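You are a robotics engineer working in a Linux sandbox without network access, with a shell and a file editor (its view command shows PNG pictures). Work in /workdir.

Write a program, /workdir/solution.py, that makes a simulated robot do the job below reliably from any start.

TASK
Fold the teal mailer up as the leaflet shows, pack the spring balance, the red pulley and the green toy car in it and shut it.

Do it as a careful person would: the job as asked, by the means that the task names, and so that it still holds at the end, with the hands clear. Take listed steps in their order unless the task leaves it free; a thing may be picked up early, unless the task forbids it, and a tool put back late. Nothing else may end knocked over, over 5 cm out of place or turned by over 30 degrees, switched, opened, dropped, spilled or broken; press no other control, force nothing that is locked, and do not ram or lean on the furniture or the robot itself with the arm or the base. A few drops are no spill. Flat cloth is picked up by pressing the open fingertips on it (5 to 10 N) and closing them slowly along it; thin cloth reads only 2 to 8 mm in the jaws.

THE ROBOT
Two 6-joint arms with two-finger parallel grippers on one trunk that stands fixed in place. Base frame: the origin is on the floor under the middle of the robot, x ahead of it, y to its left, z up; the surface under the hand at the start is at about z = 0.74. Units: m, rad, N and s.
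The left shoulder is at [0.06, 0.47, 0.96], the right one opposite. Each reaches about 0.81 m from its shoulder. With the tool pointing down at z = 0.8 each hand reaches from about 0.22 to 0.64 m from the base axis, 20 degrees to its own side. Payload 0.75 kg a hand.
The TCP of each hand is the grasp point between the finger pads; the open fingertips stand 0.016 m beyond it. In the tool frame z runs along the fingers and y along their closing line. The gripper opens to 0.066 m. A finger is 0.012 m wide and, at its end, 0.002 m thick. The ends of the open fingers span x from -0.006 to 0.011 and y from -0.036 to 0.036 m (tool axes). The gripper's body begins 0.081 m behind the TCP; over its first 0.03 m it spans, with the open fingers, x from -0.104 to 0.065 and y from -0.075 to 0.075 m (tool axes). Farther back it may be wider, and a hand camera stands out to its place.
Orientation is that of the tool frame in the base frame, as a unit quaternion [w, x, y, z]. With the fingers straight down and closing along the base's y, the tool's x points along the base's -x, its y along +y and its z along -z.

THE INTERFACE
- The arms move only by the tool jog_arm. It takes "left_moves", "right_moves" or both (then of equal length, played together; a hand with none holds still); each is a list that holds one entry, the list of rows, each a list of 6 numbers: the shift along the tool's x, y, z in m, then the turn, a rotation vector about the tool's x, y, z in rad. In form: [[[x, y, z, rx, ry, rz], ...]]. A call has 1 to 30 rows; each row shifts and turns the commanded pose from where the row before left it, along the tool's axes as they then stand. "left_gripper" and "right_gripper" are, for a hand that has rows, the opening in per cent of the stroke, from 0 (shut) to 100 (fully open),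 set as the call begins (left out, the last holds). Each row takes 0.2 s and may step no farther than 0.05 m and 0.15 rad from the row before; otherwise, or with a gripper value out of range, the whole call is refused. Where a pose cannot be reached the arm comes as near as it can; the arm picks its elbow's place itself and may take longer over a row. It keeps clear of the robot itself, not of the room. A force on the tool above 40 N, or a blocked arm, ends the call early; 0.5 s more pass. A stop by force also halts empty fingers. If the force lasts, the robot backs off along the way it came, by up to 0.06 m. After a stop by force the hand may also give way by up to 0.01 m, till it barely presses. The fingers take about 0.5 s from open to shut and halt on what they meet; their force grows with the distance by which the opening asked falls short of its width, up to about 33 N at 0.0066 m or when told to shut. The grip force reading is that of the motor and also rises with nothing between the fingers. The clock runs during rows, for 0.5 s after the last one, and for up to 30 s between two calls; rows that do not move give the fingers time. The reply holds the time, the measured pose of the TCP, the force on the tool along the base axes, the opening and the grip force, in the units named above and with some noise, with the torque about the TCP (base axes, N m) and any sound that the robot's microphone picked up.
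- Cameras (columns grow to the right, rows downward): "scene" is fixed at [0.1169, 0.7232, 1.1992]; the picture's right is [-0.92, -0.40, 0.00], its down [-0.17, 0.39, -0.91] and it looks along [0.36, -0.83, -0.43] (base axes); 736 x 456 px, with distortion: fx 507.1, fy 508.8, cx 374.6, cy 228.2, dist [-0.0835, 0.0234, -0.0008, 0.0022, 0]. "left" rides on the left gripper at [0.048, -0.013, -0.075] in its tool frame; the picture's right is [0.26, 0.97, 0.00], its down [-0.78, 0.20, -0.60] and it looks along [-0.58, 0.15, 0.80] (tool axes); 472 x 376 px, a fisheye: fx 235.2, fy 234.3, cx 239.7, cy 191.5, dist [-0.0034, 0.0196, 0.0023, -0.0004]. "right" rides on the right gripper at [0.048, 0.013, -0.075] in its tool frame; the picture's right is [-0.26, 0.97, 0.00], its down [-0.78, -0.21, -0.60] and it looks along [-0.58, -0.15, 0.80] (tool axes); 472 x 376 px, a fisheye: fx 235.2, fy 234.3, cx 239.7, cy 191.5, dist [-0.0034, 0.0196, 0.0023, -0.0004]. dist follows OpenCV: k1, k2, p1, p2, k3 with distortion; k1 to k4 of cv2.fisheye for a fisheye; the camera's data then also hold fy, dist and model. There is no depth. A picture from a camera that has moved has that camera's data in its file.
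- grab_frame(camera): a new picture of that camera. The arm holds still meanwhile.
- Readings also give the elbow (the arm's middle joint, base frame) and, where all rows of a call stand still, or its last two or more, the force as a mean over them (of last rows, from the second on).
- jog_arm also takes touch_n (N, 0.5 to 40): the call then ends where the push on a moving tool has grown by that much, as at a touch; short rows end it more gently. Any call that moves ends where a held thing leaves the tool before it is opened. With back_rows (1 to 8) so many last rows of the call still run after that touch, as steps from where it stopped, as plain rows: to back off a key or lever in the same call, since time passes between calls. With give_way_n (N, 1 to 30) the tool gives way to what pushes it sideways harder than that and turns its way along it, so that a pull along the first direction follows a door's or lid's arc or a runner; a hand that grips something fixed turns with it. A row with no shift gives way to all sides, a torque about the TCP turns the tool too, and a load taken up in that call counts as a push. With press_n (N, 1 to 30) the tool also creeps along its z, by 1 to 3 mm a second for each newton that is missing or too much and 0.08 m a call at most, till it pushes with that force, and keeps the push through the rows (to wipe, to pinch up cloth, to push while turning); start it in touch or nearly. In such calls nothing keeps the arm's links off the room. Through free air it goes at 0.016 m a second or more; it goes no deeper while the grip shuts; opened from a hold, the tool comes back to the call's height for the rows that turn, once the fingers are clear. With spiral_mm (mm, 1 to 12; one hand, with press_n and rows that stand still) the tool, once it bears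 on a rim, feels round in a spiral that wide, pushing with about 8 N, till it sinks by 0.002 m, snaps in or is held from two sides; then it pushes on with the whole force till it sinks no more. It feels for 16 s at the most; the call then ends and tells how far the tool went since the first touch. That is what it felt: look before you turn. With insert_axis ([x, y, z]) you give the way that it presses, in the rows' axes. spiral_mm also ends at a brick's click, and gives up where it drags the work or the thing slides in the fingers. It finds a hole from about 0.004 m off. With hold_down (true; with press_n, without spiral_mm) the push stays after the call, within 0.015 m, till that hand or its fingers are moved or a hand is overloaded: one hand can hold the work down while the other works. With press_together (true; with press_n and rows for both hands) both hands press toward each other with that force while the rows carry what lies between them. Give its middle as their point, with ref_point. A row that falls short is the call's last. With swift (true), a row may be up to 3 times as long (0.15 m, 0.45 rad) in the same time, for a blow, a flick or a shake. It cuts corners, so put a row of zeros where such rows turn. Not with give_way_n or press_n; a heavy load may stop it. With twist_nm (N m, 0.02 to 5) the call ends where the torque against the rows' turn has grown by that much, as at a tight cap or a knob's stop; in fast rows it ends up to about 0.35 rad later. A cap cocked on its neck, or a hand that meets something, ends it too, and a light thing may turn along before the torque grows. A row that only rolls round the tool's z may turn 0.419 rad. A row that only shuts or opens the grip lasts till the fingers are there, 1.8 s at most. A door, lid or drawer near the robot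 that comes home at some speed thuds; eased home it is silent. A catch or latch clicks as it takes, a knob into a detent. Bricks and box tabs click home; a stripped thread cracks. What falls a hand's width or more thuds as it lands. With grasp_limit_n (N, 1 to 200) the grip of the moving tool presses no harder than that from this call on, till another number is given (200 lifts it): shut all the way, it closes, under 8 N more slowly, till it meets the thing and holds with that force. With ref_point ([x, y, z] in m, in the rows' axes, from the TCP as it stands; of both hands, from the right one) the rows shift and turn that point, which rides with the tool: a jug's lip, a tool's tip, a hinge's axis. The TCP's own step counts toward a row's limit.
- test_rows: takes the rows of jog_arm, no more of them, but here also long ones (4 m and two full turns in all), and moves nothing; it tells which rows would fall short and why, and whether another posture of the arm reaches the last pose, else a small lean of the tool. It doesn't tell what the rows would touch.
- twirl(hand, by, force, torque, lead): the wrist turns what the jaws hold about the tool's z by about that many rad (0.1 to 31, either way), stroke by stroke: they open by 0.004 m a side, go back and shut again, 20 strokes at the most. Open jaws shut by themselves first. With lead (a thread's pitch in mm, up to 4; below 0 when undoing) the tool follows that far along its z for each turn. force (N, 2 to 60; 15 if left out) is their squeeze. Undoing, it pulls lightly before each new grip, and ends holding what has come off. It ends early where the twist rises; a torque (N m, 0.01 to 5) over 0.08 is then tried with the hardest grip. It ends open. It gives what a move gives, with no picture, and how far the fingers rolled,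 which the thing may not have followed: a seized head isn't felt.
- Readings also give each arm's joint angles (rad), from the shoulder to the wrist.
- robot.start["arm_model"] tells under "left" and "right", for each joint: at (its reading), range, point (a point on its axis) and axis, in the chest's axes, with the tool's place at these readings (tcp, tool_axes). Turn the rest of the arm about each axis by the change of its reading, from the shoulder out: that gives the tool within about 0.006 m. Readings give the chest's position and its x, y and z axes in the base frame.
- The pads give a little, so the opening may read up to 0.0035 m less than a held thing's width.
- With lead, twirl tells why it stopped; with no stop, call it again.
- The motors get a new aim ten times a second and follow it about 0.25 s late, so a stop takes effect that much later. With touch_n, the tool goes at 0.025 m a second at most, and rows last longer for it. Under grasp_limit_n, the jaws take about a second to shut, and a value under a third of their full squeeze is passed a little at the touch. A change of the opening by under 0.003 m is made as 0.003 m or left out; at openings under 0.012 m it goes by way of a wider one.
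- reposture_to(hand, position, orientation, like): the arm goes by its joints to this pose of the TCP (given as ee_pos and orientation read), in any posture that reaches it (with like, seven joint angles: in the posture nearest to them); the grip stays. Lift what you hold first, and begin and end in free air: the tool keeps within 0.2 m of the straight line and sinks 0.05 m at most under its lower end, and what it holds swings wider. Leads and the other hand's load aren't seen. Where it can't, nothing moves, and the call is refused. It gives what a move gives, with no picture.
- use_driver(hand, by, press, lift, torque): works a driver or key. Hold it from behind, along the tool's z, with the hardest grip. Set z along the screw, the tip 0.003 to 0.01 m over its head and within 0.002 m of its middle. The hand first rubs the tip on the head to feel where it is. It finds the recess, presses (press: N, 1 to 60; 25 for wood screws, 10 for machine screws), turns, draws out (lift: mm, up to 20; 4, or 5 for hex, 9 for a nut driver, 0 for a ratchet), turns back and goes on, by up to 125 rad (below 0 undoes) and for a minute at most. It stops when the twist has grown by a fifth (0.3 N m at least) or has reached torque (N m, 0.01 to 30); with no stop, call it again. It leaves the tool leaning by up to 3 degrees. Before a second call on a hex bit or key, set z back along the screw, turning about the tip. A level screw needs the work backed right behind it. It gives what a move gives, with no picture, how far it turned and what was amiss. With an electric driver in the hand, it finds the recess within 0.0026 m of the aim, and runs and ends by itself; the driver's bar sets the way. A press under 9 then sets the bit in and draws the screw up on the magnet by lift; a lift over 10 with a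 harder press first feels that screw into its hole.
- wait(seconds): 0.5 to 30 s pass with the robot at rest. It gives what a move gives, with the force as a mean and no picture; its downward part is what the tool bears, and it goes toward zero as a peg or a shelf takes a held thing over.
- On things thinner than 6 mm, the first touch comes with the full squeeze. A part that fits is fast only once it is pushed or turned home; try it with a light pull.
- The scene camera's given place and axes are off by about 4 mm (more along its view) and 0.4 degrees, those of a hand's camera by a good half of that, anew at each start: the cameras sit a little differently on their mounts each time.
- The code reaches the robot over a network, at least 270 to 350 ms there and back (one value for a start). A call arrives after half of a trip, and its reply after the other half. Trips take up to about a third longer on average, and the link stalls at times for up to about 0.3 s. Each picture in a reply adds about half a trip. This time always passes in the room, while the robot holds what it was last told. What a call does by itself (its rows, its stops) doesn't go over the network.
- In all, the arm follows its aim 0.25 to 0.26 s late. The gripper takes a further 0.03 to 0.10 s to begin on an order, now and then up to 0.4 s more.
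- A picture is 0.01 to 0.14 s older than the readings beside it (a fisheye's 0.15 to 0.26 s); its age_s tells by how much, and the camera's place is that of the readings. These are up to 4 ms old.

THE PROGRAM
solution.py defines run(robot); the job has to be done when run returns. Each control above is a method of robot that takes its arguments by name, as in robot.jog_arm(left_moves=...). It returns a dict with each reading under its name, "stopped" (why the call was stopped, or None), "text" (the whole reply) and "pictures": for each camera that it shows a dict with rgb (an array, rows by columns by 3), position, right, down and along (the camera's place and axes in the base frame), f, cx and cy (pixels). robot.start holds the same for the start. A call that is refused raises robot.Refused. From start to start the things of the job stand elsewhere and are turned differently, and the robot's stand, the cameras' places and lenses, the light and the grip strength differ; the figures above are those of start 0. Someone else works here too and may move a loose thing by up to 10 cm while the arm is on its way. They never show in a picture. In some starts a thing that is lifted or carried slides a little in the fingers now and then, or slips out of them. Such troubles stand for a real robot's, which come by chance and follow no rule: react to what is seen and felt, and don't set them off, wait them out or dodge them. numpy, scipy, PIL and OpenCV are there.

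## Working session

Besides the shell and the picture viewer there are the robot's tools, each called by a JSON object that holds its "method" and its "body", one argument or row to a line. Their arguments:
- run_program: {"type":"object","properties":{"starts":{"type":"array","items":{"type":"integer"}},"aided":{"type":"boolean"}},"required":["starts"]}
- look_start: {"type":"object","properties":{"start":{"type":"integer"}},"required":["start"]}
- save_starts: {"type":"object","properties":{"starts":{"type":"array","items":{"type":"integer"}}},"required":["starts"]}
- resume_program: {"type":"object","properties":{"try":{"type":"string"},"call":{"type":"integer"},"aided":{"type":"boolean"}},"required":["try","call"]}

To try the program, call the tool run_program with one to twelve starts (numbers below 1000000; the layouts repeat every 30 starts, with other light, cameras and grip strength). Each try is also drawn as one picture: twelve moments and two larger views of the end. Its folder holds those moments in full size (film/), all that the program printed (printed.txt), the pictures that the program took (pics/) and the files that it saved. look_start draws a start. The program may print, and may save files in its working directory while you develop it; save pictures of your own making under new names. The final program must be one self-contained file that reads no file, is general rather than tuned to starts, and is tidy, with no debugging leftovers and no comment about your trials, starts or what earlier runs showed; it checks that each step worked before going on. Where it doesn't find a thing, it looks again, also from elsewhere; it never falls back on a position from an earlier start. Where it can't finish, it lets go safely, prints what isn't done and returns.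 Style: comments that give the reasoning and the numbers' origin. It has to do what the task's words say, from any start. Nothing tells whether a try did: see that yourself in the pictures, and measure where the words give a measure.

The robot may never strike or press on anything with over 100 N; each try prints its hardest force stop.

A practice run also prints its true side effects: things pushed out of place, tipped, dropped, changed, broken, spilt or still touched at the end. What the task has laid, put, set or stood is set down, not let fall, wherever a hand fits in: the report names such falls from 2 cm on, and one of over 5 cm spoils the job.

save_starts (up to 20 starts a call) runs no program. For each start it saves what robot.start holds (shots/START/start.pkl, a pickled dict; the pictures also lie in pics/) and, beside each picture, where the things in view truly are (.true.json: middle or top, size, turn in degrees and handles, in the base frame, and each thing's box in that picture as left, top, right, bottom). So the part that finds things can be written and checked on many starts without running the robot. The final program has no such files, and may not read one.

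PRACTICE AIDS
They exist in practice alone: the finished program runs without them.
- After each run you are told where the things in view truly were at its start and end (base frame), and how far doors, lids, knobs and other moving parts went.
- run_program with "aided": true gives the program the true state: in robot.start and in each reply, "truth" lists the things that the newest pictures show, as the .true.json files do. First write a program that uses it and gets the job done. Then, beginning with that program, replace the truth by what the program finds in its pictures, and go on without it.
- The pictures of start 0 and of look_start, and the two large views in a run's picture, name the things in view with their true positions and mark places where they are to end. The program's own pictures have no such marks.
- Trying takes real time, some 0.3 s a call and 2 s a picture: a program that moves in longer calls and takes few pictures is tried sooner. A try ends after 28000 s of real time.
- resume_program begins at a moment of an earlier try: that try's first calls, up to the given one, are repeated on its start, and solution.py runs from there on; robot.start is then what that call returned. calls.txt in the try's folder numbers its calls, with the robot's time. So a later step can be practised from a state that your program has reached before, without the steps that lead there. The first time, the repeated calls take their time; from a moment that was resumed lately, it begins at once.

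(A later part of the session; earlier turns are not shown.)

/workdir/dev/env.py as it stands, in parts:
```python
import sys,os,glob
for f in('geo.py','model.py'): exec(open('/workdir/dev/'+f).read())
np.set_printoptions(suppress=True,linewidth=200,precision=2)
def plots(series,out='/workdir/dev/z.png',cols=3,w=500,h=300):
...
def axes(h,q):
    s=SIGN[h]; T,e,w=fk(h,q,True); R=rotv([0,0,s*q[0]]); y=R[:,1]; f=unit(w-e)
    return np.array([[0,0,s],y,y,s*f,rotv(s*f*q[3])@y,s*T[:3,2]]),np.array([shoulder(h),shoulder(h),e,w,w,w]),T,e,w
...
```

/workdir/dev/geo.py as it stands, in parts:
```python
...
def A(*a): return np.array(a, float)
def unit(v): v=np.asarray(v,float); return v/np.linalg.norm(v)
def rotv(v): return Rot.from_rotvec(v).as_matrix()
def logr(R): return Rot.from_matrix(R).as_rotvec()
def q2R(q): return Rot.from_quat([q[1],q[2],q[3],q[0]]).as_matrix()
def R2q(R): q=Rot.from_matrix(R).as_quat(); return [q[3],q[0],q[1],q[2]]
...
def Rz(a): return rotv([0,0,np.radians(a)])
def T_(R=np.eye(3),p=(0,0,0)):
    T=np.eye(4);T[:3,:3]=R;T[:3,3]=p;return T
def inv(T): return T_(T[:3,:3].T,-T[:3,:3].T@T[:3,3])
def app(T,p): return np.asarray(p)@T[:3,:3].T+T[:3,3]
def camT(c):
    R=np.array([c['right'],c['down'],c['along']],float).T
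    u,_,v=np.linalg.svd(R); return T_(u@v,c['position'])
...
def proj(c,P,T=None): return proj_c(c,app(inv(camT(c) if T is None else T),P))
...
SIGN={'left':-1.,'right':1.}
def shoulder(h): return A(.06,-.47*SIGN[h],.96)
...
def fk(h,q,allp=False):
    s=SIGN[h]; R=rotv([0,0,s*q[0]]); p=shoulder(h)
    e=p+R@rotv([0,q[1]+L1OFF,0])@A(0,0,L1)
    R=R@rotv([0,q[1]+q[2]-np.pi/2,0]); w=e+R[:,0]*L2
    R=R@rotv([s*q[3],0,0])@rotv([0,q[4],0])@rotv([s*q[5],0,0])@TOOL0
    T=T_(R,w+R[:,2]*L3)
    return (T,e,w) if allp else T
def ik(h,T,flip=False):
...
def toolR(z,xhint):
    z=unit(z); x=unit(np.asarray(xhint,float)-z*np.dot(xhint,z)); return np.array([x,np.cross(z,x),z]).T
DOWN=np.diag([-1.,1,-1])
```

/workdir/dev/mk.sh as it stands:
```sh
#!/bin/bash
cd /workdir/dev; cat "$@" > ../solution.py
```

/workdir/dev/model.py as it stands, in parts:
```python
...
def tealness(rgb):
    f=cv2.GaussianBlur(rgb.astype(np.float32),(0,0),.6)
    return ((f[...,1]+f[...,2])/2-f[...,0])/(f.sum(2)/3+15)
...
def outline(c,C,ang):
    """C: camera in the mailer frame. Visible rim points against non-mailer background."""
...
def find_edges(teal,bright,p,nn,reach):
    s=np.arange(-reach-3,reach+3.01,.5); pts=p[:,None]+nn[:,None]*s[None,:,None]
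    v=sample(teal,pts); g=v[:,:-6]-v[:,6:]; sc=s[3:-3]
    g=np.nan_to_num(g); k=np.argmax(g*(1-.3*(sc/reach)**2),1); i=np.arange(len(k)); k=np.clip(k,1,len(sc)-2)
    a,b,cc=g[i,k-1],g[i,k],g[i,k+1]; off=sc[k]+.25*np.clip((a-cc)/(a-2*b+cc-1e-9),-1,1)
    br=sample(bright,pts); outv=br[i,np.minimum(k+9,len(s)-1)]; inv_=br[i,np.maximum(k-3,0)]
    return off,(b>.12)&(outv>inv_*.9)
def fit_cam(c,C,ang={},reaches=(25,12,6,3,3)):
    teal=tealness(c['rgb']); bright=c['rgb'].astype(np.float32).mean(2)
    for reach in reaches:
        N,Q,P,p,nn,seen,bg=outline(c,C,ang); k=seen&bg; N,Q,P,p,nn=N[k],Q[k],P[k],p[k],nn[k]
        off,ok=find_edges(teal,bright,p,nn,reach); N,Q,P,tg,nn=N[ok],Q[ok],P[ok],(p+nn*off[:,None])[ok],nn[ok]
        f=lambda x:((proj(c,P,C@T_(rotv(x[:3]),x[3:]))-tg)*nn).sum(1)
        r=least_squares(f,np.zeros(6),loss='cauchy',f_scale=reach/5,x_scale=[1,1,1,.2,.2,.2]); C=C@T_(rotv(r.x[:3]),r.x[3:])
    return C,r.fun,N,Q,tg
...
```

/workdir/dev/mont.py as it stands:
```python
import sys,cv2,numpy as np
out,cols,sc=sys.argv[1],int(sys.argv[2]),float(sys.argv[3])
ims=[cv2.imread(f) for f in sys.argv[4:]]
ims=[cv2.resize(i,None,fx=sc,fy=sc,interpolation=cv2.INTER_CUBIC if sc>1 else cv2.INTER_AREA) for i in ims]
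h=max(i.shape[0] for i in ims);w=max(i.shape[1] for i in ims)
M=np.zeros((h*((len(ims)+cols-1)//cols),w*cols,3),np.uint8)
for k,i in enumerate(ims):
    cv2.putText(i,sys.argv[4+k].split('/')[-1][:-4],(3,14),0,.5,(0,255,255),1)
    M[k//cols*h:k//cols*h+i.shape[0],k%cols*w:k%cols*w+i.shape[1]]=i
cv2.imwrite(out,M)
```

```bash
cd /workdir
cat > dev/core.py <<'E'
HANDS=('left','right')
TABLE=.74
TIP=.016
def pitch_loads(h,q):
    T,e,w=fk(h,q,True); s=shoulder(h); d=A(np.cos(SIGN[h]*q[0]),np.sin(SIGN[h]*q[0]),0); c=w+T[:3,2]*.1
    return (.6*(e-s)+(w-s)+1.5*(c-s))@d,((w-e)+1.5*(c-e))@d
def dead_band(h,q):
    a,b=pitch_loads(h,q)
    return A(0,BAND[0]*a,BAND[1]*b,0,0,0),A(.002,BAND[2]*a,BAND[3]*b,.003,.003,.003)
BAND=[.005,.005,.0125,.011]
class Arm:
    def __init__(s,h,start):
        s.h=h; s.dq=np.zeros(6); s.mount=np.eye(4); s.cmd=T_(DOWN,A(*start[h+'_ee_pos'])+A(0,0,.006)); s.update(start)
        s.bias=np.zeros(6); s.side=np.zeros(6); s.goal=s.true(); s.grip=100
    def update(s,r):
        h=s.h; s.read=T_(q2R(r[h+'_orientation']),r[h+'_ee_pos']); s.q=ik(h,s.read,r[h+'_joint angles'][5]<0)
        if s.q is None: s.q=np.delete(r[h+'_joint angles'],2)
        s.gap=r[h+'_finger_gap']; s.force=A(*r[h+'_force'])
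    def true(s): return fk(s.h,s.q+s.dq)
    def plan(s,Ts,comp=True):
        """commanded poses for the true poses Ts"""
        out=[]; q0=s.q.copy(); side=s.side.copy()
        for T in Ts:
            q=ik(s.h,T)
            if q is None: raise ValueError('unreachable %s %s'%(s.h,T[:3,3]))
            q=q-s.dq; d=q-q0
            if comp:
                mv=abs(d)>.001; side=np.where(mv,np.sign(d),side); q0=np.where(mv,q,q0)
            c,w=dead_band(s.h,q); out.append(fk(s.h,q-c+side*w-s.bias))
        s.side=side
        return out
def between(a,b,t): return T_(a[:3,:3]@rotv(logr(a[:3,:3].T@b[:3,:3])*t),a[:3,3]*(1-t)+b[:3,3]*t)
def dist(a,b): return np.linalg.norm(a[:3,3]-b[:3,3]),np.linalg.norm(logr(a[:3,:3].T@b[:3,:3]))
class Rig:
    def __init__(s,robot):
        s.r=robot; s.arm={h:Arm(h,robot.start) for h in HANDS}; s.last=robot.start; s.n=0; s.log=[]; s.M=None; s.ang={}; s.views=[]
    def call(s,name,**kw):
        r=getattr(s.r,name)(**kw); s.n+=1
        if name!='grab_frame':
            s.last=r
            for a in s.arm.values(): a.update(r)
        return r
    def send(s,C,**kw):
        """C: hand -> commanded poses, equally many"""
        rows={h:[] for h in C}; poses={h:[] for h in C}; cur={h:s.arm[h].cmd for h in C}
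        for i in range(len(next(iter(C.values())))):
            k=max(int(max(d/.045,a/.14))+1 for d,a in(dist(cur[h],C[h][i]) for h in C))
            for h in C:
                a=cur[h]
                for j in range(1,k+1):
                    b=between(a,C[h][i],j/k); d=inv(cur[h])@b; cur[h]=b; poses[h].append(b)
                    rows[h].append([float(v) for v in(*d[:3,3],*logr(d[:3,:3]))])
        n=len(rows[h])
        for a in range(0,n,30):
            r=s.call('jog_arm',**{h+'_moves':[rows[h][a:a+30]] for h in C},**kw)
            notes=[ln for ln in r['text'].split('\n') if not ln.startswith(('clock','left_','right_','chest','left joints','right joints','stops so far'))]
            if notes: s.say('   !',' | '.join(notes)[:260])
            cut=bool(r['stopped']) or 'approached as far' in r['text']
            for h in C:
                s.arm[h].cmd=s.arm[h].read.copy() if cut else poses[h][min(a+29,n-1)]
                if cut: s.arm[h].goal=s.arm[h].true(); s.arm[h].side[:]=0
            if cut: break
        return not cut
    def move(s,left=None,right=None,step=.03,turn=.12,still=0,comp=True,tag='',**kw):
        G={h:(T if isinstance(T,list) else [T]) for h,T in(('left',left),('right',right)) if T is not None}
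        P={h:[] for h in G}
        for i in range(len(next(iter(G.values())))):
            a={h:G[h][i-1] if i else s.arm[h].goal for h in G}
            k=max(int(max(d/step,t/turn)-1e-6)+1 for d,t in(dist(a[h],G[h][i]) for h in G))
            for h in G: P[h]+=[between(a[h],G[h][i],j/k) for j in range(1,k+1)]
        C={}
        for h in G:
            C[h]=s.arm[h].plan(P[h],comp); C[h]+=[C[h][-1]]*still; s.arm[h].goal=G[h][-1]
            if h+'_gripper' in kw: s.arm[h].grip=kw[h+'_gripper']
        ok=s.send(C,**kw); s.note(tag,G)
        return ok
    def settle(s,*hands,tol=.0008,tries=2):
        for _ in range(tries):
            C={}
            for h in hands:
                a=s.arm[h]; T=a.true()
                if np.linalg.norm(T[:3,3]-a.goal[:3,3])<tol: continue
                e=a.q+a.dq-ik(h,a.goal); a.bias=a.bias+e*.7; side=np.where(abs(e)>.001,-np.sign(e),a.side)
                a.bias=np.where(side!=a.side,a.bias-e*.7,a.bias); C[h]=a.plan([a.goal])
            if not C: return
            s.send(C); s.note('_settle',C)
    def anchor(s,h,T):
        a=s.arm[h]; T=fk(h,ik(h,T)-a.dq)
        s.call('reposture_to',hand=h,position=[float(v) for v in T[:3,3]],orientation=[float(v) for v in R2q(T[:3,:3])])
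        a.cmd=T; a.goal=a.true(); a.side[:]=0; a.bias[:]=0; s.note('anchor',[h])
    def look(s,cam,tag=''):
        r=s.call('grab_frame',camera=cam); c=dict(r['pictures'][cam]); c['name']=cam
        if cam in s.arm: c['q']=s.arm[cam].q.copy(); c['X']=inv(s.arm[cam].read)@camT(c); c['gap']=s.arm[cam].gap
        s.pic(c,r,tag)
        return c
    def cam_pose(s,c):
        if c['name'] not in s.arm: return camT(c)
        a=s.arm[c['name']]; return fk(a.h,c['q']+a.dq)@c['X']@a.mount
def small(x): return T_(rotv(x[:3]),x[3:6])
def log6(T): return np.r_[logr(T[:3,:3]),T[:3,3]]
def flat_pose(x): return T_(rotv([0,0,x[2]]),[x[0],x[1],TABLE])
def yaw_of(M): return np.arctan2(M[1,0],M[0,0])
def add_view(g,c,reaches):
    C,res,N,Q,tg=fit_cam(c,inv(g.M)@g.cam_pose(c),reaches=reaches)
    if len(res)<80 or np.median(abs(res))>.7: g.say('bad view',len(res)); return
    N,Q,P,p,nn,seen,bg=outline(c,C,{}); k=seen&bg; off,ok=find_edges(tealness(c['rgb']),c['rgb'].astype(np.float32).mean(2),p[k],nn[k],3)
    P,p,nn=P[k][ok],p[k][ok],nn[k][ok]
    J=np.array([((proj(c,P,C@small(d))-p)*nn).sum(1)/1e-5 for d in np.eye(6)*1e-5]).T
    S=np.linalg.inv(J.T@J/2.**2)+np.diag([.003]*3+[.0005]*3)**2
    g.views.append(dict(h=c['name'],q=c['q'],X=c['X'],C=C,W=np.linalg.cholesky(np.linalg.inv(S)).T))
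def calibrate(g):
    sig=A(.02,.02,.025,.04,.04,.03,.004,.004,.004,.002,.002,.002)
    def res(x):
        M=flat_pose(x[24:]); o=[x[:12]/sig,x[12:24]/sig]
        for v in g.views:
            y=x[:12] if v['h']=='left' else x[12:24]
            o.append(v['W']@log6(inv(M@v['C'])@fk(v['h'],v['q']+y[:6])@v['X']@small(y[6:])))
        return np.concatenate(o)
    x=np.r_[np.concatenate([np.r_[a.dq,log6(a.mount)] for a in g.arm.values()]),g.M[0,3],g.M[1,3],yaw_of(g.M)]
    r=least_squares(res,x,loss='soft_l1',f_scale=2.,x_scale=.01); x=r.x
    for a,y in zip(g.arm.values(),(x[:12],x[12:24])): a.dq=y[:6]; a.mount=small(y[6:]); a.goal=a.true()
    g.M=flat_pose(x[24:]); return r
def hand_R(z,x): return toolR(z,x)
def survey(g):
    m=g.M[:3,3]
    for h in HANDS:
        s=-SIGN[h]; first=True
        for dx,dy,z,lean,roll in((.05,0,.93,(-.3,.45),0),(.07,.04,.85,(-.3,.15),-1.2),(.04,-.02,.84,(-.1,.8),-.2),(.08,0,.86,(-.3,.7),1.0),(.13,.0,.86,(-.55,.5),0)):
            p=A(m[0]+dx,m[1]+dy*s,z)
            for k in range(30):
                T=T_(toolR((lean[0],-s*lean[1],-1),(-np.cos(roll),-s*np.sin(roll),0)),p); q=ik(h,T)
                if q is not None and q[2]>.5: break
                p=p+unit((shoulder(h)-p)*[1,1,0])*.01
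            if first: g.anchor(h,T)
            else: g.move(**{h:T},tag='_survey')
            add_view(g,g.look(h,'cal'),(30,20,12,6,3,3) if first else(16,10,6,3,3)); r=calibrate(g); first=False
        g.move(**{h:T_(toolR((0,-.3*s,-1),(-1,0,0)),(.35,m[1]+s*.27,.95))},tag='_park')
    g.say('cal',np.round(r.x*1e3,1).tolist(),'rms',np.round(r.fun[24:].std(),2))
E
cat > dev/dbg.py <<'E'
import base64,zlib,traceback
np.set_printoptions(suppress=True,linewidth=200,precision=1)
SHORT={'front wall':'front','back wall':'back','lid':'lid','left front ear':'fearL','right front ear':'fearR','left back ear':'bearL','right back ear':'bearR','left outer wall':'outerL','right outer wall':'outerR','left wall top':'topL','right wall top':'topR','left inner wall':'innerL','right inner wall':'innerR','left lid wing':'wingL','right lid wing':'wingR'}
OUT=[]
def truth_ang(tr): return {SHORT.get(t['name'][12:],t['name'][12:]):t['now'] for t in tr or [] if t['name'].startswith('teal mailer ') and 'now' in t}
def truth_str(tr):
    if not tr: return ''
    m=[t for t in tr if t['name']=='teal mailer']
    return (('M%s y%s t%s '%(m[0]['centre'],m[0]['yaw']+90,m[0]['tilt'])).replace('0.','.') if m else '')+' '.join('%s:%d'%(k,v) for k,v in sorted(truth_ang(tr).items()) if abs(v)>=2)
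def _say(s,*a): OUT.append('%d '%s.n+' '.join(str(x) for x in a))
def _note(s,tag,G):
    s.log.append(dict(n=s.n,tag=tag,hands=list(G),truth=s.last.get('truth'),clock=s.last['clock'],M=s.M,arms={h:dict(q=a.q,cmd=a.cmd,goal=a.goal,true=a.true(),gap=a.gap,force=a.force,side=a.side.copy(),bias=a.bias.copy()) for h,a in s.arm.items()}))
    if tag[:1]!='_':
        Mi=inv(s.M) if s.M is not None else np.eye(4)
        s.say(tag,*['%s at%s e%s F%s g%.1f'%(h[0],app(Mi,s.arm[h].true()[:3,3])*1e3,Mi[:3,:3]@(s.arm[h].true()-s.arm[h].goal)[:3,3]*1e3,np.round(Mi[:3,:3]@s.arm[h].force).astype(int),s.arm[h].gap*1e3) for h in G],truth_str(s.last.get('truth')) if VERB else '')
def _pic(s,c,r,tag):
    s.log.append(dict(n=s.n,tag=tag,pic=c,truth=r.get('truth'),T=s.cam_pose(c),M=s.M,ang=dict(s.ang)))
    if tag not in('cal','_') and r.get('truth'): s.say('pic',c['name'],tag,truth_str(r.get('truth')))
Rig.say=_say;Rig.note=_note;Rig.pic=_pic
VERB=True
STATES={}
def snapshot(g,name):
    d={k:v for k,v in g.__dict__.items() if k not in('r','log','last','arm')}; d['arm']={h:dict(a.__dict__) for h,a in g.arm.items()}
    STATES[name]=pickle.dumps(d); g.say('== state',name)
def restore(robot):
    g=Rig.__new__(Rig); d=pickle.loads(zlib.decompress(base64.b64decode(STATE))); arms=d.pop('arm'); g.__dict__.update(d); g.r=robot; g.log=[]; g.last=robot.start; g.arm={}
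    for h in arms: a=Arm.__new__(Arm); a.__dict__.update(arms[h]); g.arm[h]=a
    return g
def true_M(truth):
    T={t['name']:t for t in truth}; m=T['teal mailer']; return T_(Rz(m['yaw']+90),(*m['centre'][:2],.74))
def run(robot):
    g=restore(robot) if STATE else Rig(robot)
    try: main(g)
    except Exception: OUT.append(traceback.format_exc()[-900:]); print(OUT[-1][-300:])
    pickle.dump(dict(log=g.log,states=STATES),open('log.pkl','wb')); open('out.txt','w').write('\n'.join(OUT)+'\n')
E
cat > dev/mk.py <<'E'
#!/usr/bin/env python3
# usage: mk.py exp.py [run_dir state_name]
import sys,pickle,zlib,base64,glob,os
os.chdir('/workdir/dev')
parts=open('parts.txt').read().split()
src=''.join(open(f).read() for f in parts+['dbg.py',sys.argv[1]])
st=None
if len(sys.argv)>2:
    d=glob.glob('/workdir/runs/%s*'%sys.argv[2])[0]
    raw=pickle.load(open(d+'/log.pkl','rb'))['states'][sys.argv[3]]; st=base64.b64encode(zlib.compress(raw)).decode()
    print('resume',os.path.basename(d),'call',pickle.loads(raw)['n'])
open('/workdir/solution.py','w').write(src+'\nSTATE=%r\n'%st); compile(src,'s','exec')
E
chmod +x dev/mk.py; echo "geo.py model.py core.py" > dev/parts.txt
cat > dev/e2.py <<'E'
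def main(g):
    g.M=true_M(g.r.start['truth']); M0=g.M
    g.move(right=T_(DOWN,(.33,-.3,1.0)),tag='_')
    survey(g); g.say('M err',log6(inv(M0)@g.M)*1e3)
    snapshot(g,'cal')
    rng=np.random.default_rng(0)
    for h in HANDS:
        s=-SIGN[h]
        for k in range(10):
            T=g.M@T_(toolR((0,-.5*s,-1),(-1,0,0)),A(0,s*.12,.06)+rng.normal(size=3)*.01)
            g.move(**{h:T},step=.03 if k==0 else .006,tag='t')
            if k%2: g.settle(h); g.note('  settled',[h])
        g.move(**{h:g.M@T_(toolR((0,-.5*s,-1),(-1,0,0)),A(0,s*.22,.16))},tag='_')
E
dev/mk.py e2.py
```

```text
(no output)
```

{"method": "run_program", "body": {
  "starts": [4],
  "aided": true
}}

```text
start 4: the program ran to its end; ended at 101 s after 64 calls; force stops 0; side effects: none; picture: runs/006_start4/film.png
truly, at the start (base frame, m): teal mailer middle [0.355, 0.019, 0.741], turned -88.0 degrees; spring balance middle [0.48, -0.301, 0.77], turned -132.0 degrees; teal mailer inside top [0.359, 0.019, 0.743], turned -88.0 degrees; red pulley middle [0.533, -0.346, 0.77], turned -132.0 degrees; green toy car middle [0.429, -0.253, 0.774], turned -132.0 degrees; teal mailer front wall middle [0.272, 0.016, 0.741], turned to 0.0 degrees (shut 90.0, open 0.0); teal mailer back wall middle [0.439, 0.023, 0.741], turned to -0.0 degrees (shut 90.0, open 0.0); teal mailer left outer wall middle [0.351, 0.137, 0.741], turned to -0.0 degrees (shut 90.0, open 0.0); teal mailer right outer wall middle [0.36, -0.099, 0.741], turned to -0.0 degrees (shut 90.0, open 0.0); teal mailer left front ear middle [0.269, 0.125, 0.741], turned to -0.0 degrees (shut 90.0, open 0.0); teal mailer left back ear middle [0.433, 0.131, 0.741], turned to 0.0 degrees (shut 90.0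, open 0.0); teal mailer right front ear middle [0.277, -0.092, 0.741], turned to -0.0 degrees (shut 90.0, open 0.0); teal mailer right back ear middle [0.441, -0.086, 0.741], turned to 0.0 degrees (shut 90.0, open 0.0); teal mailer left wall top middle [0.349, 0.17, 0.741], turned to 0.0 degrees (shut 90.0, open 0.0); green car front right wheel middle [0.406, -0.263, 0.768], turned to 0.0 degrees (shut 0.0, open 360.0); teal mailer right wall top middle [0.361, -0.131, 0.741], turned to 0.0 degrees (shut 90.0, open 0.0)
truly, at the end (base frame, m): teal mailer middle [0.355, 0.019, 0.741], turned -88.0 degrees; spring balance middle [0.48, -0.301, 0.77], turned -132.0 degrees; teal mailer inside top [0.359, 0.019, 0.743], turned -88.0 degrees; red pulley middle [0.533, -0.346, 0.77], turned -132.0 degrees; green toy car middle [0.429, -0.253, 0.774], turned -132.0 degrees; green car front right wheel middle [0.406, -0.263, 0.768], turned to 0.0 degrees (shut 0.0, open 360.0); green car rear right wheel middle [0.436, -0.229, 0.768], turned to 0.0 degrees (shut 0.0, open 360.0); teal mailer right inner wall middle [0.362, -0.164, 0.741], turned to 0.0 degrees (shut 90.0, open 0.0); teal mailer left inner wall middle [0.348, 0.202, 0.741], turned to 0.0 degrees (shut 90.0, open 0.0); teal mailer right wall top middle [0.361, -0.131, 0.741], turned to 0.0 degrees (shut 90.0, open 0.0); teal mailer left wall top middle [0.349, 0.17, 0.741], turned to 0.0 degrees (shut 90.0, open 0.0); teal mailer right outer wall middle [0.36, -0.099, 0.741], turned to -0.0 degrees (shut 90.0, open 0.0); teal mailer left outer wall middle [0.351, 0.137, 0.741], turned to -0.0 degrees (shut 90.0, open 0.0); teal mailer right back ear middle [0.441, -0.086, 0.741], turned to 0.0 degrees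 (shut 90.0, open 0.0); teal mailer right front ear middle [0.277, -0.092, 0.741], turned to -0.0 degrees (shut 90.0, open 0.0); teal mailer left front ear middle [0.269, 0.125, 0.741], turned to -0.0 degrees (shut 90.0, open 0.0)
truly, parts that move: teal mailer front wall turns from 90 (shut) to 0 (open) degrees: 0 at the start, 0 to 0 on the way, 0 at the end; teal mailer back wall turns from 90 (shut) to 0 (open) degrees: -0 at the start, -0 to -0 on the way, -0 at the end; teal mailer left outer wall turns from 90 (shut) to 0 (open) degrees: -0 at the start, -0 to -0 on the way, -0 at the end; teal mailer right outer wall turns from 90 (shut) to 0 (open) degrees: -0 at the start, -0 to -0 on the way, -0 at the end; teal mailer left front ear turns from 90 (shut) to 0 (open) degrees: -0 at the start, -0 to -0 on the way, -0 at the end; teal mailer left back ear turns from 90 (shut) to 0 (open) degrees: 0 at the start, 0 to 0 on the way, 0 at the end; teal mailer right front ear turns from 90 (shut) to 0 (open) degrees: -0 at the start, -0 to -0 on the way, -0 at the end; teal mailer right back ear turns from 90 (shut) to 0 (open) degrees: 0 at the start, 0 to 0 on the way, 0 at the end
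```

```bash
cd /workdir; cat $(ls -d runs/* | tail -1)/out.txt | sed 's/ M\[.*//'
```

```text
2 anchor l at[ 50.7   1.2 168. ] e[0. 0. 0.] F[ 7 -7  0] g65.9
13 anchor r at[ 54.6  -4.5 180.1] e[0. 0. 0.] F[-8 -9 -1] g65.9
23 cal [-14.3, -5.9, 4.0, 7.0, 21.0, 8.9, 0.4, -2.0, -1.8, 0.6, 2.6, -1.5, -8.3, -7.9, 5.9, 42.9, -21.0, -30.0, -4.2, 0.6, -0.0, -0.4, -0.9, -3.4, 356.5, 22.9, 46.2] rms 0.68
23 M err [ 0.   0.  11.3  1.6  3.9  0. ]
23 == state cal
24 t l at[ -2.7 121.3  59.7] e[-4.   2.7 -6.7] F[-3  3  2] g65.9
25 t l at[ -1.9 117.4  56.4] e[-3.   2.7 -7.2] F[-3  3  2] g65.9
27   settled l at[ -0.  114.8  61.9] e[-1.1  0.1 -1.7] F[ 0 -1 -3] g65.9
28 t l at[ 12.9 129.1  51. ] e[-0.2 -0.4 -2. ] F[0 0 2] g65.9
29 t l at[-13.8 112.9  59.4] e[-1.1 -0.9 -1.1] F[ 2 -3 -3] g65.9
31   settled l at[-12.9 113.3  60.9] e[-0.2 -0.5  0.4] F[ 1 -2 -3] g65.9
32 t l at[-22.2 118.9  46.7] e[ 1.   1.1 -0.9] F[1 0 2] g65.9
33 t l at[ -7.3 115.8  54.9] e[ 0.1  1.3 -2. ] F[-3  3  2] g65.9
35   settled l at[ -6.1 114.5  56.9] e[ 1.2 -0.1  0.1] F[0 0 1] g65.9
36 t l at[  4.6 130.5  58.8] e[0.5 0.1 0.1] F[ 2 -3 -3] g65.9
37 t l at[ 13.3 114.7  60.9] e[-0.4  1.4 -2.6] F[-4  3  1] g65.9
39   settled l at[ 14.2 112.4  64.5] e[ 0.5 -1.   1. ] F[ 5 -3 -4] g65.9
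40 t l at[  9.1 119.5  52.3] e[ 0.  -1.5 -0.2] F[ 0 -1  0] g65.9
41 t l at[ -8. 114.  63.] e[ 1.3 -1.4  0.7] F[ 4 -2 -4] g65.9
43   settled l at[ -9.6 115.4  62.4] e[-0.4 -0.1  0.2] F[-1  0  1] g65.9
45 t r at[ -12.9 -125.4   51.4] e[-2.8 -3.3 -7. ] F[-3 -3  2] g65.9
46 t r at[   2.3 -121.2   55.1] e[-3.2 -3.3 -8.4] F[-3 -4  0] g65.9
48   settled r at[   5.8 -118.    62.3] e[ 0.4 -0.1 -1.2] F[-1  1 -3] g65.9
49 t r at[  -5.  -121.4   67.6] e[ 1.5 -0.1 -0.2] F[ 4  3 -2] g65.9
50 t r at[  13.6 -133.1   72.6] e[-1.3 -0.6 -2.5] F[-5 -3  2] g65.9
51   settled r at[  14.7 -132.4   74.9] e[-0.2  0.2 -0.3] F[ 0  0 -3] g65.9
52 t r at[  13.7 -113.3   60.9] e[ 0.2 -1.2 -1.8] F[-3 -4  2] g65.9
53 t r at[  -0.8 -105.8   79.3] e[ 2.4 -0.4 -0.3] F[ 4  4 -3] g65.9
55   settled r at[  -3.5 -105.6   80.2] e[-0.4 -0.2  0.6] F[ 3  2 -4] g65.9
56 t r at[  15.3 -107.9   60.7] e[-2.8 -1.  -2.9] F[-4 -4  1] g65.9
57 t r at[ -12.6 -119.4   66.6] e[-0.5  0.6  0. ] F[ 4  4 -3] g65.9
59   settled r at[ -14.  -121.7   64.2] e[-1.9 -1.6 -2.3] F[-4 -3  0] g65.9
60 t r at[ -14.8 -117.4   61.6] e[-1.9 -1.3 -2.7] F[-3 -4  2] g65.9
61 t r at[   5.  -133.3   50.7] e[-2.  -1.5 -2.7] F[-3 -3  1] g65.9
63   settled r at[   6.9 -131.9   52.8] e[-0.  -0.1 -0.6] F[ 0  0 -3] g65.9
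```

```bash
cd /workdir; sed -i "s/for f in('geo.py','model.py'):/for f in open('\/workdir\/dev\/parts.txt').read().split():/" dev/env.py; cat >> dev/env.py <<'E'
def load(run): return pickle.load(open(glob.glob('/workdir/runs/%s*'%run)[0]+'/log.pkl','rb'))['log']
E
cat > dev/band.py <<'E'
exec(open('/workdir/dev/env.py').read())
for h in HANDS:
  D=[]
  for run in sys.argv[1:]:
    prev=None; on=False
    for l in load(run):
        if 'arms' not in l: continue
        a=l['arms'][h]
        if l['tag']=='anchor' and h in l['hands']: on=True
        elif on and h in l['hands'] and a['true'][2,3]>.775:
            D.append((a['q']-ik(h,a['cmd']),a['q']-prev,pitch_loads(h,a['q']),a['side']))
        prev=a['q']
  e,d,ld,side=map(np.array,zip(*D))
  for j in range(6):
    o=[]
    for sg in(1,-1):
        k=(d[:,j]*sg>.004)&(side[:,j]==sg); y=e[k,j]*1e3; x=ld[k,0 if j==1 else 1] if j in(1,2) else np.ones(k.sum())
        o.append('%+d n%d %.1f sd %.1f'%(sg,k.sum(),np.median(y/x),(y-np.median(y/x)*x).std()))
    print(h,j,o)
E
python3 dev/band.py 006
```

```text
left 0 ['+1 n7 0.4 sd 1.4', '-1 n9 2.5 sd 2.5']
left 1 ['+1 n10 4.4 sd 2.2', '-1 n8 27.3 sd 1.6']
left 2 ['+1 n10 1.0 sd 2.3', '-1 n8 27.2 sd 3.2']
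left 3 ['+1 n9 -1.5 sd 6.3', '-1 n10 2.6 sd 4.9']
left 4 ['+1 n10 -7.6 sd 4.3', '-1 n10 -0.9 sd 3.2']
left 5 ['+1 n9 -0.3 sd 4.8', '-1 n12 4.1 sd 7.0']
right 0 ['+1 n7 -2.0 sd 1.3', '-1 n8 2.3 sd 1.3']
right 1 ['+1 n9 3.0 sd 1.2', '-1 n8 26.7 sd 1.1']
right 2 ['+1 n8 -2.9 sd 2.0', '-1 n12 27.2 sd 2.6']
right 3 ['+1 n7 -6.2 sd 4.3', '-1 n10 0.3 sd 5.5']
right 4 ['+1 n8 -5.4 sd 3.3', '-1 n7 5.2 sd 3.0']
right 5 ['+1 n9 -2.2 sd 6.2', '-1 n9 7.1 sd 6.0']
```

```bash
cd /workdir; python3 - <<'E'
s=open('dev/core.py').read()
s=s.replace("BAND=[.005,.005,.0125,.011]","BAND=[.0154,.013,.0117,.014]")
s=s.replace("A(.002,BAND[2]*a,BAND[3]*b,.003,.003,.003)","A(.0017,BAND[2]*a,BAND[3]*b,.003,.004,.003)")
s=s.replace("s.bias=np.zeros(6); s.side","s.edge=np.zeros((3,6)); s.exact=False; s.side")
s=s.replace("out.append(fk(s.h,q-c+side*w-s.bias))","out.append(fk(s.h,q-c+side*w-s.edge[side.astype(int),range(6)]))")
s=s.replace("""def between(a,b,t)""","""    def learn(s,q0,gain=.5):
        if not s.exact: return
        c,w=dead_band(s.h,s.q); e=s.q-ik(s.h,s.cmd)-c+s.side*w
        for j in range(6):
            k=int(s.side[j])
            if k and (s.q[j]-q0[j])*k>.001: s.edge[k,j]+=gain*np.clip(e[j]-s.edge[k,j],-.006,.006)
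            elif k and (e[j]-s.edge[k,j])*k<0: s.edge[k,j]+=gain*np.clip(e[j]-s.edge[k,j],-.006,.006)
        s.edge[0]=(s.edge[1]+s.edge[-1])/2
def between(a,b,t)""")
s=s.replace("comp=True,tag='',**kw):\n        G=","comp=True,free=False,tag='',**kw):\n        q0={h:a.q for h,a in s.arm.items()}\n        G=")
s=s.replace("        ok=s.send(C,**kw); s.note(tag,G)\n","        ok=s.send(C,**kw); s.note(tag,G)\n        if ok and free:\n            for h in G: s.arm[h].learn(q0[h])\n")
a=s.index("    def settle");b=s.index("    def anchor")
s=s[:a]+"""    def settle(s,*hands,tol=.001,tries=2):
        for _ in range(tries):
            G={h:s.arm[h].goal for h in hands if dist(s.arm[h].true(),s.arm[h].goal)[0]>tol}
            if G: s.move(**G,free=True,tag='_settle')
"""+s[b:]
s=s.replace("a.side[:]=0; a.bias[:]=0;","a.side[:]=0; a.exact=True;")
s=s.replace("g.move(**{h:T},tag='_survey')","g.move(**{h:T},tag='_survey',free=True)").replace("tag='_park')","tag='_park',free=True)")
open('dev/core.py','w').write(s)
s=open('dev/dbg.py').read()
s=s.replace("bias=a.bias.copy()","edge=a.edge.copy()")
open('dev/dbg.py','w').write(s)
E
cat > dev/e2.py <<'E'
def P(g,R,p,at=(0,0,TIP)): return g.M@T_(R,A(*p)/1e3-R@A(*at))
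def main(g):
    g.M=true_M(g.r.start['truth']); M0=g.M
    g.move(right=T_(DOWN,(.33,-.3,1.0)),tag='_')
    survey(g); g.say('M err',log6(inv(M0)@g.M)*1e3)
    snapshot(g,'cal')
    RR=toolR((0.1,.6,-1),(-1,0,0)); RL=toolR((0,-.7,-1),(-1,0,0)); F=(0,.035,TIP)
    g.move(right=P(g,RR,(0,0,40)),left=P(g,RL,(0,228,30),F),right_gripper=0,free=True,tag='a')
    g.move(right=P(g,RR,(0,0,10)),left=P(g,RL,(0,228,8),F),step=.008,free=True,tag='a'); g.settle(*HANDS); g.note('s',HANDS)
    for z in(5,3,1,-1): g.move(right=P(g,RR,(0,0,z+2)),left=P(g,RL,(0,228,z),F),tag='down',comp=False,still=2)
    snapshot(g,'down')
    g.look('left','a');g.look('scene','a')
    for v in(218,214,211,208,205,200,195): g.move(left=P(g,RL,(0,v,-1),F),step=.003,tag='slide',still=2)
    g.look('left','a');g.look('scene','a')
    for z in(3,8,15): g.move(left=P(g,RL,(0,195,z),F),step=.003,tag='up',still=2)
    g.look('left','a');g.look('scene','a')
E
dev/mk.py e2.py
```

```text
(no output)
```

{"method": "run_program", "body": {
  "starts": [23],
  "aided": true
}}

```text
start 23: the program ran to its end; ended at 74 s after 47 calls; force stops 0; side effects: none; picture: runs/007_start23/film.png
truly, at the start (base frame, m): teal mailer middle [0.343, 0.072, 0.741], turned -95.0 degrees; spring balance middle [0.44, -0.339, 0.77], turned 4.0 degrees; teal mailer inside top [0.347, 0.071, 0.743], turned -95.0 degrees; red pulley middle [0.433, -0.269, 0.77], turned 4.0 degrees; green toy car middle [0.442, -0.409, 0.774], turned 4.0 degrees; green car rear left wheel middle [0.419, -0.4, 0.768], turned to 0.0 degrees (shut 0.0, open 360.0); goods board middle [0.437, -0.339, 0.754], turned 4.0 degrees; green car front left wheel middle [0.465, -0.397, 0.768], turned to 0.0 degrees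 (shut 0.0, open 360.0); teal mailer back wall middle [0.426, 0.064, 0.741], turned to -0.0 degrees (shut 90.0, open 0.0); teal mailer right outer wall middle [0.332, -0.046, 0.741], turned to -0.0 degrees (shut 90.0, open 0.0); teal mailer right back ear middle [0.415, -0.044, 0.741], turned to 0.0 degrees (shut 90.0, open 0.0); teal mailer front wall middle [0.26, 0.079, 0.741], turned to 0.0 degrees (shut 90.0, open 0.0); teal mailer right wall top middle [0.329, -0.079, 0.741], turned to 0.0 degrees (shut 90.0, open 0.0); teal mailer right front ear middle [0.251, -0.029, 0.741], turned to -0.0 degrees (shut 90.0, open 0.0); teal mailer right inner wall middle [0.326, -0.111, 0.741], turned to 0.0 degrees (shut 90.0, open 0.0); teal mailer lid middle [0.508, 0.056, 0.741], turned to -0.0 degrees (shut 90.0, open 0.0)
truly, at the end (base frame, m): teal mailer middle [0.342, 0.056, 0.742], turned -93.0 degrees; spring balance middle [0.44, -0.339, 0.77], turned 4.0 degrees; teal mailer inside top [0.346, 0.056, 0.743], turned -93.0 degrees; red pulley middle [0.433, -0.269, 0.77], turned 4.0 degrees; green toy car middle [0.442, -0.409, 0.774], turned 4.0 degrees; teal mailer left inner wall middle [0.353, 0.239, 0.742], turned to -0.0 degrees (shut 90.0, open 0.0); teal mailer left wall top middle [0.351, 0.207, 0.742], turned to -0.0 degrees (shut 90.0, open 0.0); teal mailer back wall middle [0.426, 0.052, 0.742], turned to -0.0 degrees (shut 90.0, open 0.0); teal mailer front wall middle [0.259, 0.061, 0.742], turned to -0.0 degrees (shut 90.0, open 0.0); teal mailer left outer wall middle [0.349, 0.174, 0.742], turned to 0.0 degrees (shut 90.0, open 0.0); teal mailer left back ear middle [0.43, 0.16, 0.742], turned to 0.0 degrees (shut 90.0, open 0.0); teal mailer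 right outer wall middle [0.336, -0.062, 0.742], turned to -0.0 degrees (shut 90.0, open 0.0); teal mailer left front ear middle [0.266, 0.169, 0.742], turned to 0.0 degrees (shut 90.0, open 0.0); teal mailer right back ear middle [0.418, -0.057, 0.742], turned to 0.0 degrees (shut 90.0, open 0.0); teal mailer right front ear middle [0.254, -0.048, 0.742], turned to 0.0 degrees (shut 90.0, open 0.0); teal mailer right wall top middle [0.334, -0.095, 0.742], turned to 0.0 degrees (shut 90.0, open 0.0)
truly, parts that move: green car rear left wheel turns from 0 (shut) to 360 (open) degrees: 0 at the start, 0 to 0 on the way, 0 at the end; green car front left wheel turns from 0 (shut) to 360 (open) degrees: 0 at the start, 0 to 0 on the way, 0 at the end; teal mailer back wall turns from 90 (shut) to 0 (open) degrees: -0 at the start, -0 to -0 on the way, -0 at the end; teal mailer right outer wall turns from 90 (shut) to 0 (open) degrees: -0 at the start, -0 to -0 on the way, -0 at the end; teal mailer right back ear turns from 90 (shut) to 0 (open) degrees: 0 at the start, 0 to 0 on the way, 0 at the end; teal mailer front wall turns from 90 (shut) to 0 (open) degrees: 0 at the start, 0 to 0 on the way, -0 at the end; teal mailer right wall top turns from 90 (shut) to 0 (open) degrees: 0 at the start, 0 to 0 on the way, 0 at the end; teal mailer right front ear turns from 90 (shut) to 0 (open) degrees: -0 at the start, -0 to -0 on the way, 0 at the end
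```

```bash
cd /workdir; cat > dev/o.sh <<'E'
#!/bin/bash
# show output of the last run (or $1)
cd /workdir; d=$(ls -d runs/${1}* | tail -1); echo $d; cat $d/out.txt
E
cat > dev/p.sh <<'E'
#!/bin/bash
# p.sh N cols scale [pattern] : montage of the last N pictures of the last run
cd /workdir; d=$(ls -d runs/${RUN}* | tail -1); python3 dev/mont.py dev/z.png $2 $3 $(ls $d/pics/*$4*.png | tail -$1)
E
chmod +x dev/*.sh; dev/o.sh; dev/p.sh 6 2 1
```

```text
runs/007_start23
2 anchor l at[ 49.1   7.2 170.5] e[0. 0. 0.] F[ 7 -4 -1] g65.9 M[.343, .072, .741] y-5.0 t0 
13 anchor r at[ 40.7 -28.6 180.1] e[0. 0. 0.] F[-6 -9 -1] g65.9 M[.343, .072, .741] y-5.0 t0 
23 cal [3.1, 10.1, -15.8, -28.1, 51.4, 35.8, -0.9, -0.6, -0.9, -1.0, 0.9, -1.6, -21.5, -7.8, 12.5, 55.6, 28.1, 35.1, -1.1, 1.7, 1.7, 1.0, 1.9, -0.7, 338.3, 73.8, -100.4] rms 0.8
23 M err [  0.    0.  -13.2  -4.9   1.4   0. ]
23 == state cal
24 a l at[  2.9 210.   63.3] e[2.9 1.5 0.1] F[-2  1  2] g65.9 r at[-1.3 -6.3 53.5] e[ 0.1  1.9 -0.2] F[-3 -5  2] g0.0 M[.343, .072, .741] y-5.0 t0 
25 a l at[ -1.3 208.   42.6] e[-1.3 -0.5  1.4] F[-2  1  2] g65.9 r at[ 0.9 -6.5 24.5] e[2.3 1.7 0.9] F[-3 -5  2] g0.0 M[.343, .072, .741] y-5.0 t0 
27 s l at[  0.5 208.2  41.2] e[ 0.5 -0.3  0. ] F[-1  0  1] g65.9 r at[-0.4 -8.4 23.1] e[ 1.  -0.2 -0.5] F[ 2  6 -3] g0.0 M[.343, .072, .741] y-5.0 t0 
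28 down l at[  0.7 208.2  38. ] e[ 0.7 -0.3 -0.2] F[-2  0  2] g65.9 r at[-0.8 -8.1 23.6] e[0.6 0.1 2.9] F[ 2  5 -2] g0.0 M[.343, .072, .741] y-5.0 t0 
29 down l at[  0.7 208.2  36.7] e[ 0.7 -0.3  0.5] F[-1  0  2] g65.9 r at[-0.5 -7.8 24.1] e[0.9 0.4 5.5] F[ 2  3 -1] g0.0 M[.343, .072, .741] y-5.0 t0 
30 down l at[  0.8 208.2  33.5] e[ 0.8 -0.3 -0.7] F[-1  0  2] g65.9 r at[-0.4 -7.6 24.3] e[0.9 0.6 7.7] F[0 0 0] g0.0 M[.343, .072, .741] y-5.0 t0 
31 down l at[  0.9 208.3  32.5] e[ 0.9 -0.2  0.4] F[-3  1  4] g65.8 r at[ 0.  -6.7 25.2] e[ 1.4  1.5 10.6] F[-1 -2  0] g0.0 M[.343, .072, .741] y-5.0 t0 
31 == state down
32 pic left a M[.343, .072, .741] y-5.0 t0 
33 pic scene a M[.343, .072, .741] y-5.0 t0 
34 slide l at[  2.4 207.   32.8] e[2.4 8.5 0.6] F[-7  7 11] g65.9 M[.343, .072, .741] y-5.0 t0 
35 slide l at[  3.4 205.3  32.6] e[ 3.4 10.8  0.5] F[-6  9 13] g65.9 M[.343, .072, .741] y-5.0 t0 
36 slide l at[  4.7 203.2  32.8] e[ 4.7 11.7  0.6] F[-7 10 12] g65.9 M[.343, .072, .741] y-5.0 t0 
37 slide l at[  5.2 201.5  32.8] e[ 5.2 13.   0.6] F[-3 11 11] g65.9 M[.343, .072, .741] y-5.0 t0 
38 slide l at[  5.1 199.5  32.8] e[ 5.1 14.   0.6] F[-4 10 11] g65.9 M[.343, .072, .741] y-5.0 t0 
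39 slide l at[  4.4 192.6  33. ] e[ 4.4 12.1  0.8] F[-7 10 13] g65.9 M[.343, .072, .741] y-5.0 t0 
40 slide l at[  0.6 176.6  32.9] e[0.6 1.1 0.7] F[-3  1  3] g65.9 M[.342, .057, .742] y-3.0 t0 
41 pic left a M[.342, .056, .742] y-3.0 t0 
42 pic scene a M[.342, .056, .742] y-3.0 t0 
43 up l at[  0.  176.   34.8] e[ 0.   0.5 -1.4] F[ 2 -1 -4] g65.9 M[.342, .056, .742] y-3.0 t0 
44 up l at[ -0.1 176.1  40.5] e[-0.1  0.6 -0.7] F[ 3 -1 -4] g65.9 M[.342, .056, .742] y-3.0 t0 
45 up l at[ -0.1 176.7  47. ] e[-0.1  1.2 -1.2] F[ 2  0 -4] g65.9 M[.342, .056, .742] y-3.0 t0 
46 pic left a M[.342, .056, .742] y-3.0 t0 
47 pic scene a M[.342, .056, .742] y-3.0 t0 
```

```bash
cd /workdir; cat > dev/c.py <<'E'
exec(open('dev/env.py').read())
for run in('005_start4','005_start23'):
  L=pickle.load(open(f'runs/{run}/log.pkl','rb'))
  for h in SIGN:
    E=[];TA=[];g=[];k=0
    for l in L:
        if l['tag']=='_big': k+=1
        if l['text']=='taken' or l['tag']!='_small' or abs(l['cmd'][h][1,3])>.34: continue
        q=ik(h,T_(q2R(l[h+'_orientation']),l[h+'_ee_pos'])); ax,pt,T,e,w=axes(h,q)
        tau=np.cross(ax,T[:3,3]-pt)@l[h+'_force']+ax@l[h+'_wrist_torque']
        E.append(q-ik(h,l['cmd'][h]));TA.append(tau);g.append(k)
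    E,TA,g=map(np.array,(E,TA,g))
    for k in set(g): E[g==k]-=E[g==k].mean(0); TA[g==k]-=TA[g==k].mean(0)
    print(run,h,(E*TA).sum(0)/(E*E).sum(0),(TA*TA).sum(0)/(E*TA).sum(0),'tau sd',TA.std(0))
L=pickle.load(open(f'runs/004_start0/log.pkl','rb'));h='left'
for l in L[-13:-7]:
        q=ik(h,T_(q2R(l[h+'_orientation']),l[h+'_ee_pos'])); ax,pt,T,e,w=axes(h,q)
        print(np.cross(ax,T[:3,3]-pt)@l[h+'_force']+ax@l[h+'_wrist_torque'],(q-ik(h,l['cmd'][h]))*1e3)
for l in load('007'):
    if l['tag']=='slide':
        a=l['arms'][h]; q=a['q']; ax,pt,T,e,w=axes(h,q); c,w=dead_band(h,q)
        print(np.cross(ax,T[:3,3]-pt)@a['force'],(q-ik(h,a['cmd'])-c)*1e3)
E
python3 dev/c.py
```

```text
005_start4 left [   4.43    6.11  152.66   -9.07 -166.25   -3.61] [14038.91   423.07   185.46  -302.01  -434.36   -33.61] tau sd [0.46 0.59 1.33 0.13 0.99 0.03]
005_start4 right [  26.77   -7.74  158.38   -9.82 -159.34   -3.13] [1424.24 -508.56  203.7  -198.72 -561.14  -14.32] tau sd [0.51 0.73 1.55 0.11 1.16 0.02]
005_start23 left [  6.86   7.07 128.01  -1.01 -76.43  -2.32] [5025.    370.85  196.75 -985.88 -550.93  -19.91] tau sd [0.42 0.51 1.12 0.11 0.8  0.03]
005_start23 right [  30.13   -7.52  150.72   -6.6  -146.11   -2.85] [2446.64 -272.88  235.89 -225.35 -652.52  -18.9 ] tau sd [0.51 0.53 1.39 0.1  1.1  0.03]
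[-0.11 -0.13  0.93 -0.08  0.69 -0.03] [  3.02  -4.25   9.8   17.47  -4.17 -14.8 ]
[ 0.13 -0.21  0.66 -0.03  0.53 -0.05] [  4.03  -2.72   7.28  16.81  -7.08 -11.72]
[-0.18 -0.08  0.86 -0.12  0.62 -0.03] [  3.36  -1.79   3.75  17.96  -2.53 -13.44]
[ 0.25 -0.56  1.1   0.03  0.83 -0.03] [  3.21  -5.4    3.04  18.22   1.79 -13.9 ]
[ 0.   -5.31  0.61 -0.01  1.95 -0.01] [  3.01 -19.2    3.96  17.38  12.73 -13.42]
[-0.25 -8.53  0.89 -0.12  3.1  -0.02] [  2.59 -32.86   4.01  17.39  26.35 -13.85]
[-1.37 -2.46  1.49 -0.51  0.82  0.  ] [-28.86 -13.25   5.96 -10.88   6.68   9.06]
[-2.1  -3.15  1.06 -0.49  0.62 -0.  ] [-34.98 -13.25   5.13 -15.62   6.5   15.79]
[-1.94 -2.58  1.79 -0.66  0.69  0.  ] [-37.74 -13.39   4.   -14.62   5.39  21.82]
[-3.02 -2.89  0.32 -0.45 -0.1  -0.  ] [-43.32 -11.75   1.59 -19.72  10.98  14.01]
[-2.56 -2.63  0.69 -0.47  0.1   0.  ] [-45.77 -13.13   4.94 -16.86   9.78   8.04]
[-2.07 -2.78  1.66 -0.62  0.64  0.  ] [-38.62 -15.13   6.55 -16.15   5.89  16.54]
[ 0.08 -0.64  0.67 -0.14  0.46 -0.  ] [ -6.32 -12.15   3.36  -4.75   3.99   2.16]
```

```bash
cd /workdir; cat > dev/c.py <<'E'
exec(open('dev/env.py').read())
for mode in('pos6','pos3','full','damp'):
 for run in('005_start4','005_start23'):
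  L=pickle.load(open(f'runs/{run}/log.pkl','rb'))
  for h in ['left']:
    X=[];Y=[];g=[];k=0
    for l in L:
        if l['tag']=='_big': k+=1
        if l['text']=='taken' or l['tag']!='_small' or abs(l['cmd'][h][1,3])>.34: continue
        q=ik(h,T_(q2R(l[h+'_orientation']),l[h+'_ee_pos'])); ax,pt,T,e,w=axes(h,q); Jv=np.cross(ax,T[:3,3]-pt)
        if mode=='pos6': B=np.linalg.pinv(Jv)
        if mode=='pos3': B=np.c_[np.linalg.inv(Jv[:3]),np.zeros((3,3))]
        if mode=='full': B=np.linalg.inv(np.c_[Jv,ax])[:3]
        if mode=='damp': J=np.c_[Jv,ax]; B=np.linalg.solve(J.T@J+np.diag([0,0,0,1,1,1])*1,J.T)[:3]
        X.append(B*(q-ik(h,l['cmd'][h])));Y.append(l[h+'_force']);g.append(k)
    X,Y,g=map(np.array,(X,Y,g))
    for k in set(g): X[g==k]-=X[g==k].mean(0); Y[g==k]-=Y[g==k].mean(0)
    K=np.linalg.lstsq(X.reshape(-1,6),Y.ravel(),rcond=None)[0]; print(mode,run,K,(X@K-Y).std(),Y.std())
E
python3 dev/c.py
```

```text
pos6 005_start4 [ 11.96  65.71 239.12 475.24  52.19  -0.  ] 1.5479491081963237 3.393036133817764
pos6 005_start23 [ 31.17  70.4  183.54 259.97  24.25   0.  ] 1.5081104692450438 2.74123356279306
pos3 005_start4 [-0.98 54.78 94.03  0.    0.    0.  ] 1.511778135113398 3.393036133817764
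pos3 005_start23 [10.61 65.54 52.02  0.    0.    0.  ] 1.589785271127904 2.74123356279306
full 005_start4 [ 22.78  64.07  40.98  40.05 -53.7   -0.6 ] 1.4374173499626826 3.393036133817764
full 005_start23 [ 73.63  76.94  14.04 102.88  -8.02 -80.62] 1.475492587542237 2.74123356279306
damp 005_start4 [ -7.42  78.74 175.56 338.02  84.09 122.51] 1.3442326873760277 3.393036133817764
damp 005_start23 [ 18.44  78.11 137.9  120.85  35.46  15.67] 1.3735119723942062 2.74123356279306
```

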